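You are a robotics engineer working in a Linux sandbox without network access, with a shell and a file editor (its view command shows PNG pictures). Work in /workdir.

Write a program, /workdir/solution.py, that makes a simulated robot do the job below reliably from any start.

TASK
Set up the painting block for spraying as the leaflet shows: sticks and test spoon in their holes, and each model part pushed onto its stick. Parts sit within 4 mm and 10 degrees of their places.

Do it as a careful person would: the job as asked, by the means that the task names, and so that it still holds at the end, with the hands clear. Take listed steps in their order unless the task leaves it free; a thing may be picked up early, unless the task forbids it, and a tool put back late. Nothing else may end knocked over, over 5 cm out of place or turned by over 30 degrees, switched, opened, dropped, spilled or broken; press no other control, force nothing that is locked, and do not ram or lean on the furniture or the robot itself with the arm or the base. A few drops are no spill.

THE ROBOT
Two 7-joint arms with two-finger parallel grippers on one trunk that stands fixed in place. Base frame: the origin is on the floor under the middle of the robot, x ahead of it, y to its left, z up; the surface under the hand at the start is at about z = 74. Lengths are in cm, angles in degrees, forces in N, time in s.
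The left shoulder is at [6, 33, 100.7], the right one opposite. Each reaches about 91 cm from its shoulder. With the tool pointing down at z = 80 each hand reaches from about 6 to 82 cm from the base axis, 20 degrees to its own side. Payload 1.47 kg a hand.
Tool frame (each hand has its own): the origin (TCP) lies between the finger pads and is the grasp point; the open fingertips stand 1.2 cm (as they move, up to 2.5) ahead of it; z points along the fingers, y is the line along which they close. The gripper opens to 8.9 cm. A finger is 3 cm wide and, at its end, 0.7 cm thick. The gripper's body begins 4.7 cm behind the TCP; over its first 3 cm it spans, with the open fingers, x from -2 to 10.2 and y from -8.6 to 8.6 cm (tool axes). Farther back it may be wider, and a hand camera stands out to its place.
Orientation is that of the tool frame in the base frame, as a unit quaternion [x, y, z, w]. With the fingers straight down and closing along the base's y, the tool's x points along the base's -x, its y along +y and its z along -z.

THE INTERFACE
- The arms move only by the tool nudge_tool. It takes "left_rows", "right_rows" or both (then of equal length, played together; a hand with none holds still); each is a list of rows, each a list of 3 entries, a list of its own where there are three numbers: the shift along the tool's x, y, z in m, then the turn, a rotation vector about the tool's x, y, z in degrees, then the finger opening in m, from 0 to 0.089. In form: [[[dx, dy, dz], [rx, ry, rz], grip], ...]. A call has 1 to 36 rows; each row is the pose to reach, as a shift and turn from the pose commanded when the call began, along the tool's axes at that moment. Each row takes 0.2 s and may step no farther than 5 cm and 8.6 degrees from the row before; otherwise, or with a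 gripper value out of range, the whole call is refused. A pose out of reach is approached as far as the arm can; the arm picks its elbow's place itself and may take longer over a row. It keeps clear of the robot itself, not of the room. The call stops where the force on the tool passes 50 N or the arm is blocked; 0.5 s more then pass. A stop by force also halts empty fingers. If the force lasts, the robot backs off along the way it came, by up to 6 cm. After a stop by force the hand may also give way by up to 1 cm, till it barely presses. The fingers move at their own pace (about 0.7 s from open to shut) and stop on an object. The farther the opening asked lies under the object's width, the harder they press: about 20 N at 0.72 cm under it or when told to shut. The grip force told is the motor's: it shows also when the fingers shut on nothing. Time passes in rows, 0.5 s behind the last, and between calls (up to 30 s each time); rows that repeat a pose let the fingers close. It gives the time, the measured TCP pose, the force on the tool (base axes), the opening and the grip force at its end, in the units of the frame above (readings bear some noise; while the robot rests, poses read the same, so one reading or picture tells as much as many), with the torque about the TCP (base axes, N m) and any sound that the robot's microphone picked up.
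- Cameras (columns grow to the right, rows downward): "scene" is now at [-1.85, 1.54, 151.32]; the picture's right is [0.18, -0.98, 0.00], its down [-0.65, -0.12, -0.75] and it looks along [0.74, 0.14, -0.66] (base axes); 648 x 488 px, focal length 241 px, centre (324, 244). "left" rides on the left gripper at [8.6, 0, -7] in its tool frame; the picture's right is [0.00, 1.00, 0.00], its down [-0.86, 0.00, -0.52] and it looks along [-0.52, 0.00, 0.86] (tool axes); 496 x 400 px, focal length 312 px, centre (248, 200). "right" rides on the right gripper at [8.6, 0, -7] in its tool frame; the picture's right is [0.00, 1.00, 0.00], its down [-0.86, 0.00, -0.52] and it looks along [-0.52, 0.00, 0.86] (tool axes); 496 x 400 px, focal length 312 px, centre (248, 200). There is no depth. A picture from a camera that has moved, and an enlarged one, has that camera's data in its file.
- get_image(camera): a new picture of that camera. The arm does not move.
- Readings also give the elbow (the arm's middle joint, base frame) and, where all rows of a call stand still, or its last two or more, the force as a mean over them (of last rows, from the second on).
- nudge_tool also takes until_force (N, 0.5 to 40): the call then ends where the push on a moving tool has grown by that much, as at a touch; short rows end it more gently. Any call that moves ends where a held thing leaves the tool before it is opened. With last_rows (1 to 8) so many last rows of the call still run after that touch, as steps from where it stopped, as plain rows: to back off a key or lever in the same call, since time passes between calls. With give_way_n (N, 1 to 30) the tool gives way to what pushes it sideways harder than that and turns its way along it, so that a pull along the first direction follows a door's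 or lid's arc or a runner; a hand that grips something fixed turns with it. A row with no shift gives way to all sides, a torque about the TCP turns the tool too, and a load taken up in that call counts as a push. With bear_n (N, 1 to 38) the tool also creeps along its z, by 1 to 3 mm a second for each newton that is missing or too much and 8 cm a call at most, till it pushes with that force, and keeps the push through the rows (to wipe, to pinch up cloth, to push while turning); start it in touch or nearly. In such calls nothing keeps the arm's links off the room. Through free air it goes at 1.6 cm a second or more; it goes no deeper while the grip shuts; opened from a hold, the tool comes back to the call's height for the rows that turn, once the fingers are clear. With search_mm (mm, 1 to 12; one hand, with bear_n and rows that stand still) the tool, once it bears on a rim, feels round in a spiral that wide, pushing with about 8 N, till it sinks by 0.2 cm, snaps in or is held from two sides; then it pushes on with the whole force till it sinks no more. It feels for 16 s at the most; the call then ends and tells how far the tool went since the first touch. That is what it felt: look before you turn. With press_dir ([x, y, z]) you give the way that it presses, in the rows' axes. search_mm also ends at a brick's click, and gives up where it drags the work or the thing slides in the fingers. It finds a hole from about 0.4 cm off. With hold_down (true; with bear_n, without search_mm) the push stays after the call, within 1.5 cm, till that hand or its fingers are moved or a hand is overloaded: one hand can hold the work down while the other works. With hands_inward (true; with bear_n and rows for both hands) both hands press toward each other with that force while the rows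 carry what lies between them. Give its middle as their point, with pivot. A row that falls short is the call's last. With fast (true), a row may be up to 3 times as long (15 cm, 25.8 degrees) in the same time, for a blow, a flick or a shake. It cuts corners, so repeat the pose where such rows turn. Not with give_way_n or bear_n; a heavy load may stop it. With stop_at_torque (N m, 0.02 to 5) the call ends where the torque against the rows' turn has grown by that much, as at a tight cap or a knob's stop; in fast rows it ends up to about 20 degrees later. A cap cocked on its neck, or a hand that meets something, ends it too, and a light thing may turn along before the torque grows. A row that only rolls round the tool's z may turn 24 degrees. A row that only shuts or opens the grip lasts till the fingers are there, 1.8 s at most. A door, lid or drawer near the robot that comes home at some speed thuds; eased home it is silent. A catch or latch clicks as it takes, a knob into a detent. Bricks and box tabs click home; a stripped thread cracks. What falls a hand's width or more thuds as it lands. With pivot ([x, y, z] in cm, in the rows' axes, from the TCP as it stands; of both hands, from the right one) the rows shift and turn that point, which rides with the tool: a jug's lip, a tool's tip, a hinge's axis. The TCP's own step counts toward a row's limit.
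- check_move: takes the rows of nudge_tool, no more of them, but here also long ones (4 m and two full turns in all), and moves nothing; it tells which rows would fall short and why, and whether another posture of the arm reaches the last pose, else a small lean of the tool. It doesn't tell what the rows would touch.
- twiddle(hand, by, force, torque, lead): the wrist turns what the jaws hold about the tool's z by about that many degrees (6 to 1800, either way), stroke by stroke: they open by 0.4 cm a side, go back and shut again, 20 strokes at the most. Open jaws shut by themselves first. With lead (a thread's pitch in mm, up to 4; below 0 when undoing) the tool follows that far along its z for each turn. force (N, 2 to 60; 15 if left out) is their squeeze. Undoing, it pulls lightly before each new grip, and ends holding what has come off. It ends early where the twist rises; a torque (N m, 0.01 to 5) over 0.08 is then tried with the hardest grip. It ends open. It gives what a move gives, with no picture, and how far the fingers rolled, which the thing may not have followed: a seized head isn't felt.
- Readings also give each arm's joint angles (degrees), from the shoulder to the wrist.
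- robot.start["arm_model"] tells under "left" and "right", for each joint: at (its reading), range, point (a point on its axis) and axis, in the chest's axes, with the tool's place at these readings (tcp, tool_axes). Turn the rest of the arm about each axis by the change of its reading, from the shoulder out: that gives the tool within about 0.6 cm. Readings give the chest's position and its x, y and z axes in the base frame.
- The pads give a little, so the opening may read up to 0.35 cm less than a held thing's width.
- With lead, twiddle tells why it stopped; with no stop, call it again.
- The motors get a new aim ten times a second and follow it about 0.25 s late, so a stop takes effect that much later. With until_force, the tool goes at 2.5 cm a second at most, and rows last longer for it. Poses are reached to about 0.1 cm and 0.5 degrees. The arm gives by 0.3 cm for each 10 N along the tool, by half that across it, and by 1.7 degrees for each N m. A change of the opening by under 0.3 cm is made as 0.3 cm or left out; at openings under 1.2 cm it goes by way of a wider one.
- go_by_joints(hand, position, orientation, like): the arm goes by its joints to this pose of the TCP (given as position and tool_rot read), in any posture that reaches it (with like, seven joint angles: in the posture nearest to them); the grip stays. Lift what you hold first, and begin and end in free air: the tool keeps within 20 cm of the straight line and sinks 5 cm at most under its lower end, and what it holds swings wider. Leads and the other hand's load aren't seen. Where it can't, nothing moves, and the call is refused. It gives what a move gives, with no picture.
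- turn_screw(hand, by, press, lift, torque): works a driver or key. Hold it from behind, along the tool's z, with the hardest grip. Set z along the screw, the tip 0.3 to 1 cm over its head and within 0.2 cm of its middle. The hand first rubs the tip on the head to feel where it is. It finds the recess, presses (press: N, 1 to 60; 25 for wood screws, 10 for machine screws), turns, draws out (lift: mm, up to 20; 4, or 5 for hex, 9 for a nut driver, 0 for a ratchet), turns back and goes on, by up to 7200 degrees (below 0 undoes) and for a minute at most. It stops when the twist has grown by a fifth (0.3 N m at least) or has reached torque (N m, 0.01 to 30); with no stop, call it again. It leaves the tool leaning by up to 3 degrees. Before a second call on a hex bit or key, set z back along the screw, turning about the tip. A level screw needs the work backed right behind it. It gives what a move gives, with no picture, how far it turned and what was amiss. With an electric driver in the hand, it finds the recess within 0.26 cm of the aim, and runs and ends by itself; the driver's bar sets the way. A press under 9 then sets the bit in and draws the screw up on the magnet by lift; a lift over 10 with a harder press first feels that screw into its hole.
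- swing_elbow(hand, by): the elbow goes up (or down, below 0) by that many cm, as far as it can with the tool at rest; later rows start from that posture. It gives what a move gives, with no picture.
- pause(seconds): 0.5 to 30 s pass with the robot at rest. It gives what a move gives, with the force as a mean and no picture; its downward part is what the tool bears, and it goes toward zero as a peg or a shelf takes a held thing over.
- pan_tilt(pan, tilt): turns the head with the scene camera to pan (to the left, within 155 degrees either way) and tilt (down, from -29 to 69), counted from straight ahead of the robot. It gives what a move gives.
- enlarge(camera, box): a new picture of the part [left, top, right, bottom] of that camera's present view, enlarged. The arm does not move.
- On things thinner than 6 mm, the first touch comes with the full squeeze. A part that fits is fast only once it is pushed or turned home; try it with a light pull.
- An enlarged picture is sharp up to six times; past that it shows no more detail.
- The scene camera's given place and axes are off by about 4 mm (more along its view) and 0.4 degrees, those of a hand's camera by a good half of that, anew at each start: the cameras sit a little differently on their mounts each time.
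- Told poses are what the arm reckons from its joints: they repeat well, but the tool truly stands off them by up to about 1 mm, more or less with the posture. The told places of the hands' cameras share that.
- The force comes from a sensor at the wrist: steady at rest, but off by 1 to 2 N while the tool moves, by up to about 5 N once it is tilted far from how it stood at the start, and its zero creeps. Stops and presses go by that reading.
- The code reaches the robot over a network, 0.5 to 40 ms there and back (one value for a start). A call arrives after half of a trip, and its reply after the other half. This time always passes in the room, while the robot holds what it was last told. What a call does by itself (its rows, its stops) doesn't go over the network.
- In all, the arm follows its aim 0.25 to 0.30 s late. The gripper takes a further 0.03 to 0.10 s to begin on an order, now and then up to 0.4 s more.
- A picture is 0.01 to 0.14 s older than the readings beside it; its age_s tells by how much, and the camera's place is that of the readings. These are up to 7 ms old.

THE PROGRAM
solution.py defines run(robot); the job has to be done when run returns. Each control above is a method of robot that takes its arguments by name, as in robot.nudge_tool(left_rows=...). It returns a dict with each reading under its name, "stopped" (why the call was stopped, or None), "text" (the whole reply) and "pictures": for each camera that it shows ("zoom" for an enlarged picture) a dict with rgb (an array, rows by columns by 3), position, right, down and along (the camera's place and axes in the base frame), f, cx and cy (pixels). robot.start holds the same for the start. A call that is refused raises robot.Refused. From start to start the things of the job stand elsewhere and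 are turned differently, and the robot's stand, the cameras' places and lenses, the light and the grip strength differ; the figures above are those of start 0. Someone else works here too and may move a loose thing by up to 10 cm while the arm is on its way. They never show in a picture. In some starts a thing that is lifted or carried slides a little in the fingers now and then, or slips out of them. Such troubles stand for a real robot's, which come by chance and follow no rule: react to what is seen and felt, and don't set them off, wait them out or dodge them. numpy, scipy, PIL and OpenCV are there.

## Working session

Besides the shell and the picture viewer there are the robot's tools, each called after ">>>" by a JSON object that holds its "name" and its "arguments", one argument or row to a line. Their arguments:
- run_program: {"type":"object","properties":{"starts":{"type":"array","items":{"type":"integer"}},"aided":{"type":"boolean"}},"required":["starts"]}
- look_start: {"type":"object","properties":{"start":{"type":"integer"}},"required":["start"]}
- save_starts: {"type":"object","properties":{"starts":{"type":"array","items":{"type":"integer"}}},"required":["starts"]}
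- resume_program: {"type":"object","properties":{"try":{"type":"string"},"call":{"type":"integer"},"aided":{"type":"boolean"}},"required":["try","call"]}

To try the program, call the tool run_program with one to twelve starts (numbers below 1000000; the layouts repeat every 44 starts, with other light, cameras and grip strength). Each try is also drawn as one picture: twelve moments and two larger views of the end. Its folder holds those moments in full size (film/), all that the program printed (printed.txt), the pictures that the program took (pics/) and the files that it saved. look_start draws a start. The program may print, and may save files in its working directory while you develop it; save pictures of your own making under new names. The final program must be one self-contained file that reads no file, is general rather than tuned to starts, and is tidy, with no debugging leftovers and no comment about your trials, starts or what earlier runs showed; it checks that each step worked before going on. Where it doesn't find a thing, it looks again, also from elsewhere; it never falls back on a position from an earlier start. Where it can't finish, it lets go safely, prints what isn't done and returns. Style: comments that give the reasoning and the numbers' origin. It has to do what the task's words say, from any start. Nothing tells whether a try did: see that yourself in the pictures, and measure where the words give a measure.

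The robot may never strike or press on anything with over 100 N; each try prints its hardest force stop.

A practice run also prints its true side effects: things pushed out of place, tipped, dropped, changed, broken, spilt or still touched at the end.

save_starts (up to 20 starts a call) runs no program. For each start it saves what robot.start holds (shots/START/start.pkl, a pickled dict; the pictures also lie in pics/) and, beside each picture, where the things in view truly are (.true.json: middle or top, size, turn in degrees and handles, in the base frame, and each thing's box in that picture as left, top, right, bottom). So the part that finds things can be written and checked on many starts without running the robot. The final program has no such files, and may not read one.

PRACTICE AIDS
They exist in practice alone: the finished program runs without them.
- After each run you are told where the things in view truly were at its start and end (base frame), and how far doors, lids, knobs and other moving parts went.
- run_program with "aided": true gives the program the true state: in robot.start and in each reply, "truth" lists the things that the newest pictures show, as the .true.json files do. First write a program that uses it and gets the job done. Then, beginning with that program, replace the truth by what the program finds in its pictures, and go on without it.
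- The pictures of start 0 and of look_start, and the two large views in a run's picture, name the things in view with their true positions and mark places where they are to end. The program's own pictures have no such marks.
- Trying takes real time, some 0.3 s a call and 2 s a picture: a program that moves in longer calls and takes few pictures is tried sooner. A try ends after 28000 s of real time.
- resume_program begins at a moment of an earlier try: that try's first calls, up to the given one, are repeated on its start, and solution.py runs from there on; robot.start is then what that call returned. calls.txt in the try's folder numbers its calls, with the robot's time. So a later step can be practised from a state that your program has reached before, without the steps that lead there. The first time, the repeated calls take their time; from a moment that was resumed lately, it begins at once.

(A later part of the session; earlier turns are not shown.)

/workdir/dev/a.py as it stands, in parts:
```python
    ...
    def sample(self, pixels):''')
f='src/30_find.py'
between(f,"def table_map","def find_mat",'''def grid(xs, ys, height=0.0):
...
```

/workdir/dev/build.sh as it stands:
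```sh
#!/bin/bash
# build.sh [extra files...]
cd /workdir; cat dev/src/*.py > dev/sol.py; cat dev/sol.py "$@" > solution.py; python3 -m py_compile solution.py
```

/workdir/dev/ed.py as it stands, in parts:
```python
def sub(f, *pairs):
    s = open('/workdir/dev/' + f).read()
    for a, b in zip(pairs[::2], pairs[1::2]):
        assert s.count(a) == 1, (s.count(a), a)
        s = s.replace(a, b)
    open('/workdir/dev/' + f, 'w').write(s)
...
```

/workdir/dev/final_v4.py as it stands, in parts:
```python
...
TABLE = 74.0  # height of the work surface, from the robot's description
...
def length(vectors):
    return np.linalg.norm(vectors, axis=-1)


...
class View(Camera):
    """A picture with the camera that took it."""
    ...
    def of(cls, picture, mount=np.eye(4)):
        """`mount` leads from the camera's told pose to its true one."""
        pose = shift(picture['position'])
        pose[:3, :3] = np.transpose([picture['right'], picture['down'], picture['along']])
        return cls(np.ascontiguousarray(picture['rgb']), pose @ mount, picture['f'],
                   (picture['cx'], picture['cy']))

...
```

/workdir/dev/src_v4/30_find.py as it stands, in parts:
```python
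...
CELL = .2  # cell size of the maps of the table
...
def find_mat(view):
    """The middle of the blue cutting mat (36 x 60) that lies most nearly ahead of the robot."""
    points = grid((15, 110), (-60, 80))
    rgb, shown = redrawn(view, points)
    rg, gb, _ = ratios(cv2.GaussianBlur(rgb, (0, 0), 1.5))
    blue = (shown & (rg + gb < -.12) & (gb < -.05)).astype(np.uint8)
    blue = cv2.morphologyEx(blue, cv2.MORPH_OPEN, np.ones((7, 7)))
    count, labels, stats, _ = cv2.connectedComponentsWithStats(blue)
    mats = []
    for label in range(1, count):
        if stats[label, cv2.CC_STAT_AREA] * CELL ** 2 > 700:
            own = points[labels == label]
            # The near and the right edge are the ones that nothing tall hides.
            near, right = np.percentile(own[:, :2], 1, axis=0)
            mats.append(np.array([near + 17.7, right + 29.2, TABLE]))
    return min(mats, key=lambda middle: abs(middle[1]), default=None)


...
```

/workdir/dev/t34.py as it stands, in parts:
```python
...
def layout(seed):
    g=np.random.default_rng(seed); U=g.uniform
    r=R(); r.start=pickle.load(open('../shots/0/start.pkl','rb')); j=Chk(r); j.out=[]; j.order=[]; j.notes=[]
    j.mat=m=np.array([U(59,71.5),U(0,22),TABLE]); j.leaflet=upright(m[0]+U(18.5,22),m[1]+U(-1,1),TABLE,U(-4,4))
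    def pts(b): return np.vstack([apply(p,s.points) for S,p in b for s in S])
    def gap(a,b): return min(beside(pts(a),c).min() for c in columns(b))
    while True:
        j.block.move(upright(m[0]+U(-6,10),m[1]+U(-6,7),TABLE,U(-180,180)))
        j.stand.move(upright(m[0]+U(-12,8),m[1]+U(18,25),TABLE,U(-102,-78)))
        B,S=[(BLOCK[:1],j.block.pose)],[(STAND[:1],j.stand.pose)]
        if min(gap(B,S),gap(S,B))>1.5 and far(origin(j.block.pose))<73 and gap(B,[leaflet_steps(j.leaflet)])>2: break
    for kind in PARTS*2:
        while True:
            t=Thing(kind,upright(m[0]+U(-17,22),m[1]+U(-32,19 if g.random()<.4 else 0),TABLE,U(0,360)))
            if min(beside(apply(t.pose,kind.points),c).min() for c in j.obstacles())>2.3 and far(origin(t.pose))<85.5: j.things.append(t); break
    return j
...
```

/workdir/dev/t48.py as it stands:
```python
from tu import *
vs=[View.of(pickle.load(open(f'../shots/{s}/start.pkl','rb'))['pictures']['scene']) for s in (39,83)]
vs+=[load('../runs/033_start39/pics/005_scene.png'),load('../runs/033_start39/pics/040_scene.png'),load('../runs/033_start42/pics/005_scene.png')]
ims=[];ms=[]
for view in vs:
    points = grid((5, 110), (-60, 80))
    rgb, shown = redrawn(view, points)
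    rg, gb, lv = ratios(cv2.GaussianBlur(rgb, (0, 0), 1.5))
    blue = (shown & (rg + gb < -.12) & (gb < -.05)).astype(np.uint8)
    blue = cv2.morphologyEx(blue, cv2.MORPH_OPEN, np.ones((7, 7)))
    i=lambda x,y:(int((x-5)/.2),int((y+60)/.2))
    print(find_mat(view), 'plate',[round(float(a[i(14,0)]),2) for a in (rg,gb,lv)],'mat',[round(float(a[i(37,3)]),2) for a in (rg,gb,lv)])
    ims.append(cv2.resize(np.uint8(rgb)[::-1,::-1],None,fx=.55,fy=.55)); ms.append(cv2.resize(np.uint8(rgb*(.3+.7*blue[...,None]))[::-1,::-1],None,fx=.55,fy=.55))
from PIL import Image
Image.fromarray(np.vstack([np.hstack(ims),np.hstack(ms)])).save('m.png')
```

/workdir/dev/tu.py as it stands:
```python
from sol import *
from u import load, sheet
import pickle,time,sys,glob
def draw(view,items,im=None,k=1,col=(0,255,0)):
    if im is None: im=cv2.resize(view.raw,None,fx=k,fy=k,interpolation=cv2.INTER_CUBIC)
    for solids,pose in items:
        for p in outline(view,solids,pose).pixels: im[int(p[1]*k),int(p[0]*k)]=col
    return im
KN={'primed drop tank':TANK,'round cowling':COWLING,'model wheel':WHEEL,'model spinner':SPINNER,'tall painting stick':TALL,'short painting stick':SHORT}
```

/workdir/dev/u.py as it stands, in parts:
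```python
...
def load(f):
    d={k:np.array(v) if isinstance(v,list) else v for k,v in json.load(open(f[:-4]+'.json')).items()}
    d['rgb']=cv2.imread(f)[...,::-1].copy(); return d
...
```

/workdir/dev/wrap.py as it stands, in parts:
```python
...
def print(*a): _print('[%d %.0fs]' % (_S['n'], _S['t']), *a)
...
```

View /workdir/dev/m.png

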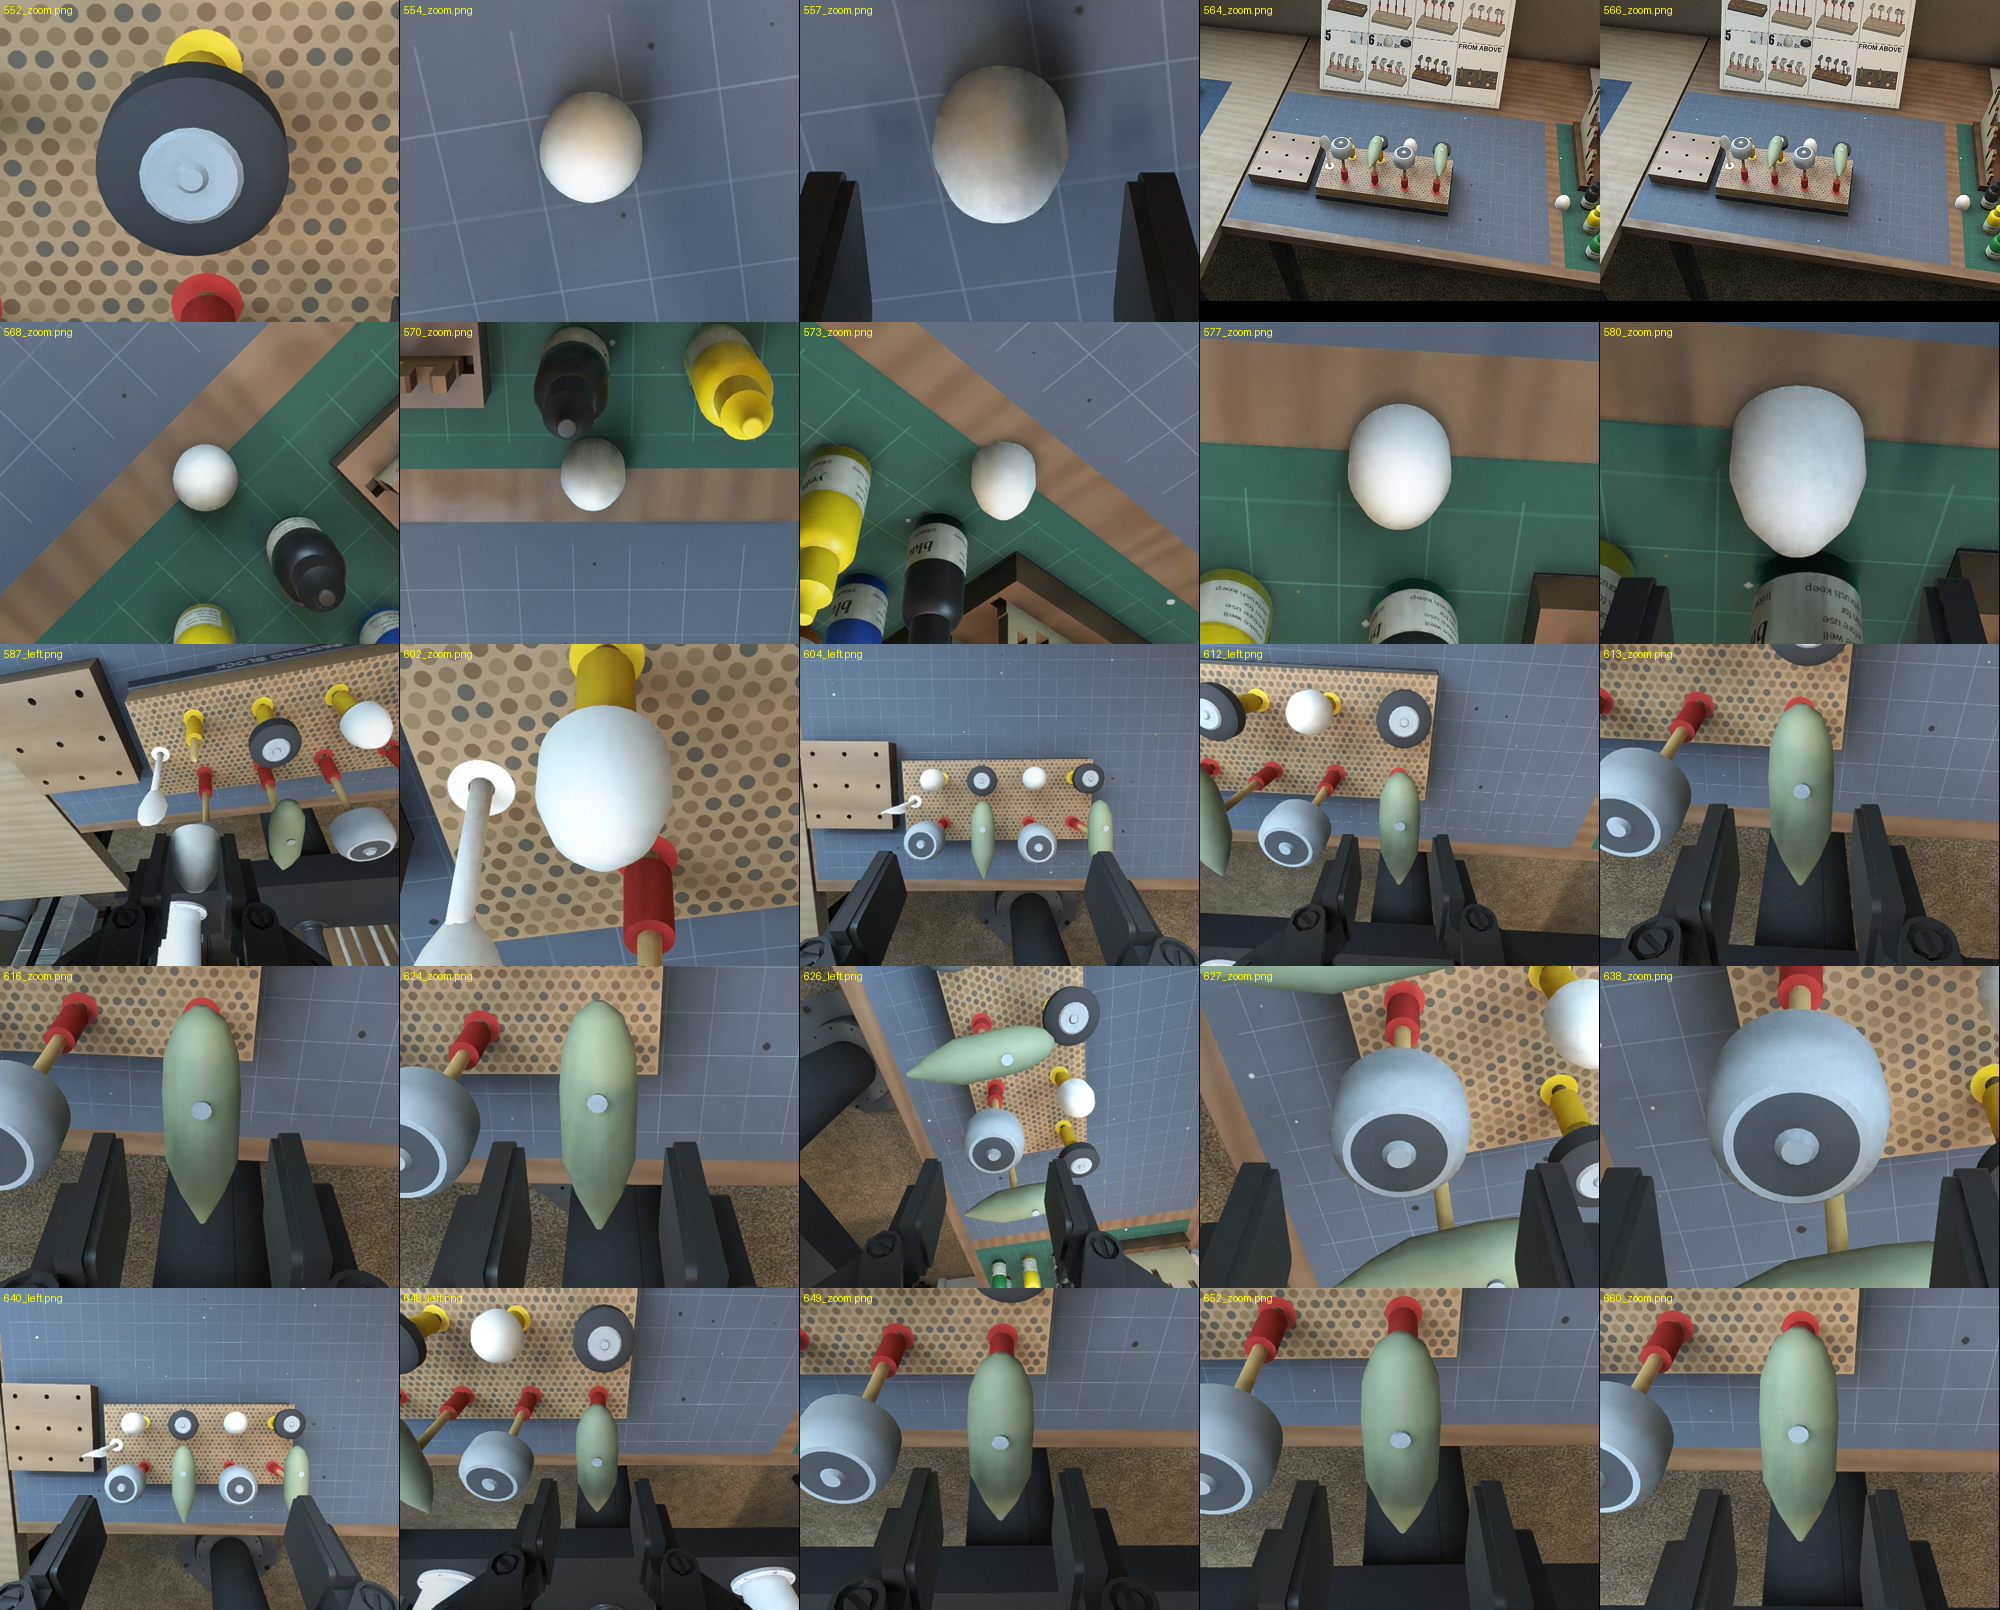

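```bash
cd /workdir/dev; sed -i "s/^vs+=\[\(.*\)\]$/vs+=map(View.of,[\1])/" t48.py; rm m.png; python3 t48.py
```

```text
[36.7 20.6 74. ] plate [-0.1, -0.09, 4.56] mat [-0.2, -0.2, 4.74]
[39.7 20.8 74. ] plate [-0.05, -0.01, 4.3] mat [-0.16, -0.17, 4.45]
[33.7 21.  74. ] plate [-0.09, -0.08, 4.54] mat [-0.2, -0.19, 4.71]
[33.7 21.  74. ] plate [-0.1, -0.08, 4.51] mat [-0.2, -0.19, 4.68]
[49.1 20.8 74. ] plate [-0.02, -0.06, 4.58] mat [-0.16, -0.18, 4.85]
```

View /workdir/dev/m.png

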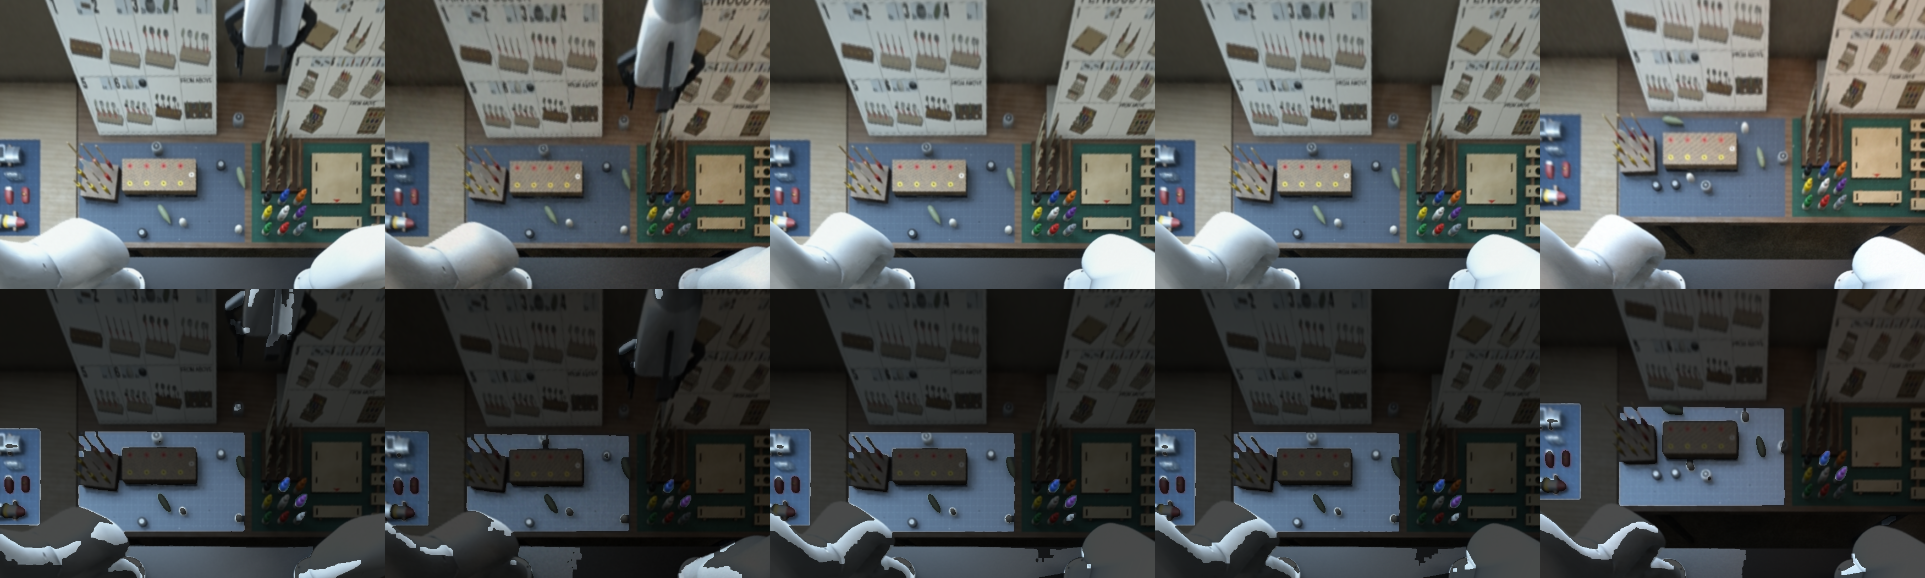

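```bash
cd /workdir/dev; python3 - <<'E'
from ed import *
sub('src/30_find.py', '''            own = points[labels == label]
            # The near and the right edge are the ones that nothing tall hides.
            near, right = np.percentile(own[:, :2], 1, axis=0)
            mats.append(np.array([near + 17.7, right + 29.2, TABLE]))
''', '''            # The shade on an arm looks blue too, so the mat lies where its outline takes in most blue.
            share = cv2.blur(np.float32(labels == label), (round(60 / CELL), round(36 / CELL)),
                             borderType=cv2.BORDER_CONSTANT)
            mats.append(points[share > .999 * share.max()].mean(0))
''')
E
./build.sh; cat > t49.py <<'E'
from tu import *
import final_v4 as old
fs=sorted(glob.glob('../shots/*/pics/000_scene.png'))+sorted(glob.glob('../runs/0[23]*/pics/005_scene.png'))
D=[]
for f in fs:
    p=load(f); a,b=old.find_mat(old.View.of(p)),find_mat(View.of(p))
    if a is None or b is None: print(f,a,b); continue
    D.append(b-a)
    if length(b-a)>.8: print(f,a,b)
print(len(D),np.median(D,0),np.percentile(D,[5,95],axis=0))
E
python3 t49.py
```

```text
../shots/1/pics/000_scene.png [61.1 15.6 74. ] [61.2 14.  74. ]
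../shots/15/pics/000_scene.png [ 64.3 -15.6  74. ] [64.2 10.6 74. ]
../shots/3/pics/000_scene.png [59.7 13.8 74. ] [59.7 16.6 74. ]
../shots/39/pics/000_scene.png [36.7 20.6 74. ] [39.9 21.  74. ]
../shots/4/pics/000_scene.png [ 59.9 -25.6  74. ] [59.8 11.4 74. ]
../shots/5/pics/000_scene.png [70.5 20.4 74. ] [70.67 22.33 74.  ]
../shots/9/pics/000_scene.png [60.5  2.6 74. ] [60.6 12.4 74. ]
../runs/026_start21/pics/005_scene.png [59.5  5.8 74. ] [58.7  5.9 74. ]
../runs/033_start39/pics/005_scene.png [33.7 21.  74. ] [39.7 21.1 74. ]
108 [-0.1  0.2  0. ] [[-0.5  -0.2   0.  ]
 [ 0.27  0.67  0.  ]]
```

```bash
cd /workdir/dev; export OMP_NUM_THREADS=1; sed -e 's/U(59,71.5),U(0,22)/U(39,52),U(14,22)/' t34.py > t50.py; (timeout 1500 python3 t50.py 1 2 3 4 5 6 7 8 9 10 11 12 > a.txt 2>&1 &) ; cat > tr.py <<'E'
import sys,glob,os
from PIL import Image, ImageDraw
W,H=330,266
rows=[]
for d in sys.argv[1:]:
    fs=sorted(glob.glob(f'/workdir/runs/{d}/pics/*.png'),key=lambda f:int(os.path.basename(f).split('_')[0]))
    sc=[i for i,f in enumerate(fs) if 'scene' in f]
    i=sc[3]
    rows.append((d,[fs[sc[2]+1]]+fs[i-3:i]+[fs[i+1]]+[fs[i+4]]))
im=Image.new('RGB',(W*6,H*len(rows))); dr=ImageDraw.Draw(im)
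for r,(d,fs) in enumerate(rows):
    for c,f in enumerate(fs):
        a=Image.open(f).convert('RGB'); a.thumbnail((W,H)); im.paste(a,(c*W,r*H)); dr.text((c*W+4,r*H+4),d[-2:]+' '+os.path.basename(f),fill=(255,255,0))
im.save('/workdir/dev/m.png')
E
python3 tr.py 033_start37 033_start39 033_start40 033_start41 033_start42
```

```text
(no output)
```

View /workdir/dev/m.png

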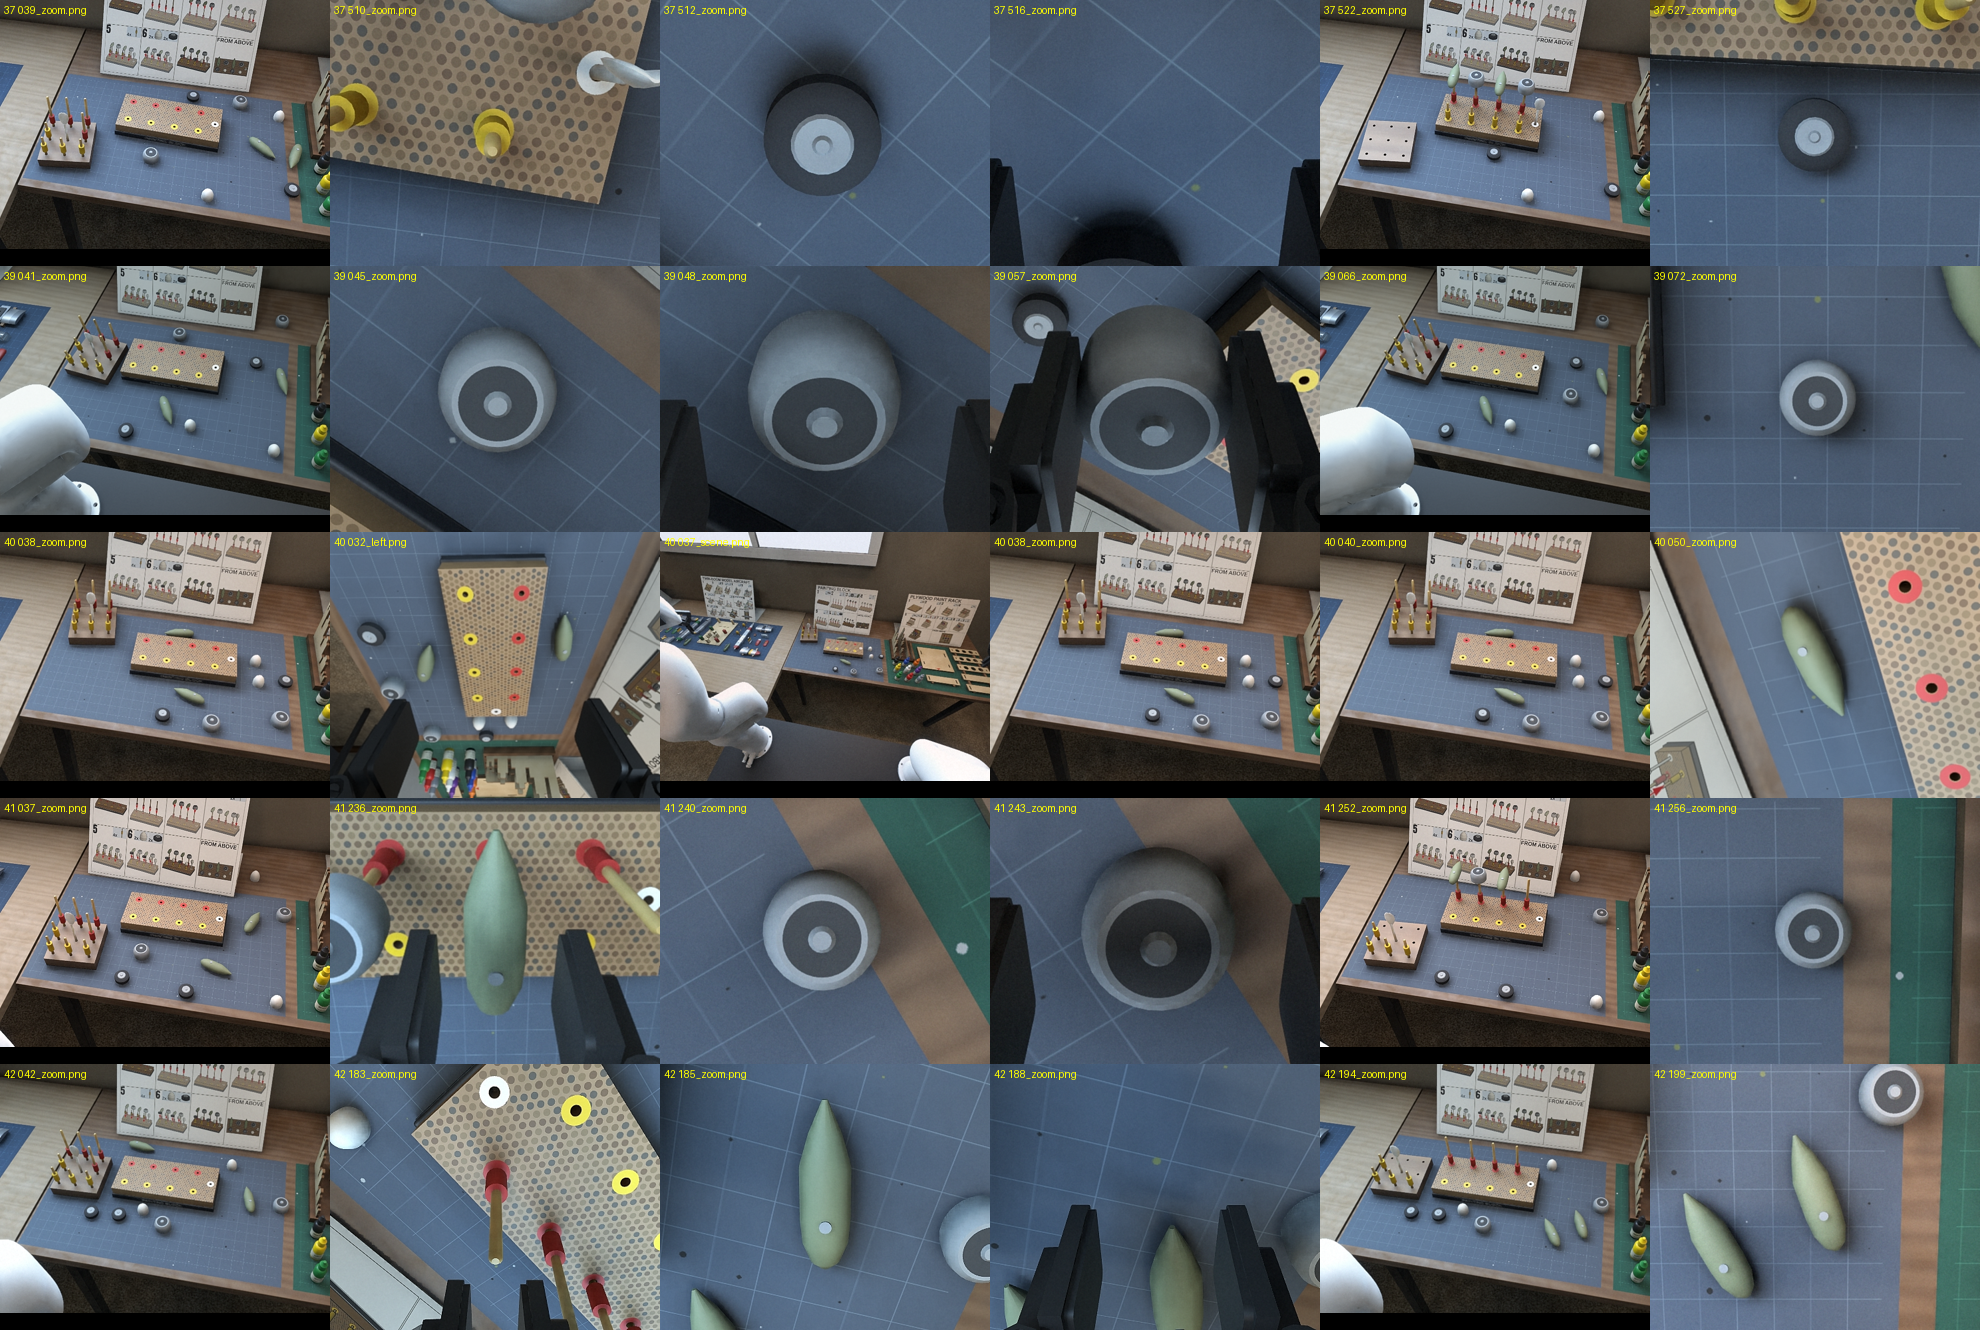

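```bash
cd /workdir/dev; cat a.txt; ./build.sh dev/wrap.py; cat sm.sh; cat t42.py
```

```text
#!/bin/bash
# sm.sh run : troubles only
grep -vE '^\[[0-9]+ [0-9]+s\]   (locate|grip|fixture|hole|touch|inspect)|mount (right|left)|TRUE|survey|^ *$' /workdir/runs/$1/printed.txt | grep -vE '>> nudge_tool (stopped: )?.*(touch|push).*F' | grep -vE 'PICK.*lean [0-9] .*cost [0-8]\..*block|heard: thud F' | sed -e 's/array//; s/  */ /g' | cut -c1-${2:-200}
import re,glob,sys,numpy as np
num=lambda s: np.array([float(x) for x in s.replace(',',' ').split()])
for f in sorted(glob.glob(f'../runs/{sys.argv[1]}*/printed.txt')):
    print('==',f.split('/')[2]); yaw=None; cur=None
    for l in open(f).read().split('\n'):
        m=re.search(r'fixture [\d.]+ block \[.*?\] (-?[\d.]+)',l)
        if m: yaw=np.radians(float(m[1]))
        if 'Trouble' in l or 'REFUSED' in l: print('   ',l[:150])
        if 'PICK' in l or ('inspect' in l and (not cur or cur[0]!='INSPECT')):
            if cur: print(*cur)
            cur=None
            if re.search(r'PICK (cowling|drop tank)',l): cur=[l.split()[0],('RE-' if re.search(r'PICK [a-z ]+\[[^\]]* 85\.',l) else '')+l.split()[3],re.search(r'(left|right) cost \S+ tilt \S+',l)[0].replace(' cost','').replace(' tilt','')]
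            if 'inspect' in l: cur=['INSPECT']
        m=re.search(r'(\d+)s\]\s+(inspect|locate) (.*?) True.*off \[(.*?)\].*miss (\S+)',l)
        if m and cur:
            o=num(m[4]); u=o[0]*np.cos(yaw)+o[1]*np.sin(yaw); v=-o[0]*np.sin(yaw)+o[1]*np.cos(yaw)
            cur.append('%s(%.2f %.2f)%s'%(m[3][:2],u,v,m[5]) if m[3][:2] in('co','dr','ta') else m[5])
    if cur: print(*cur)
```

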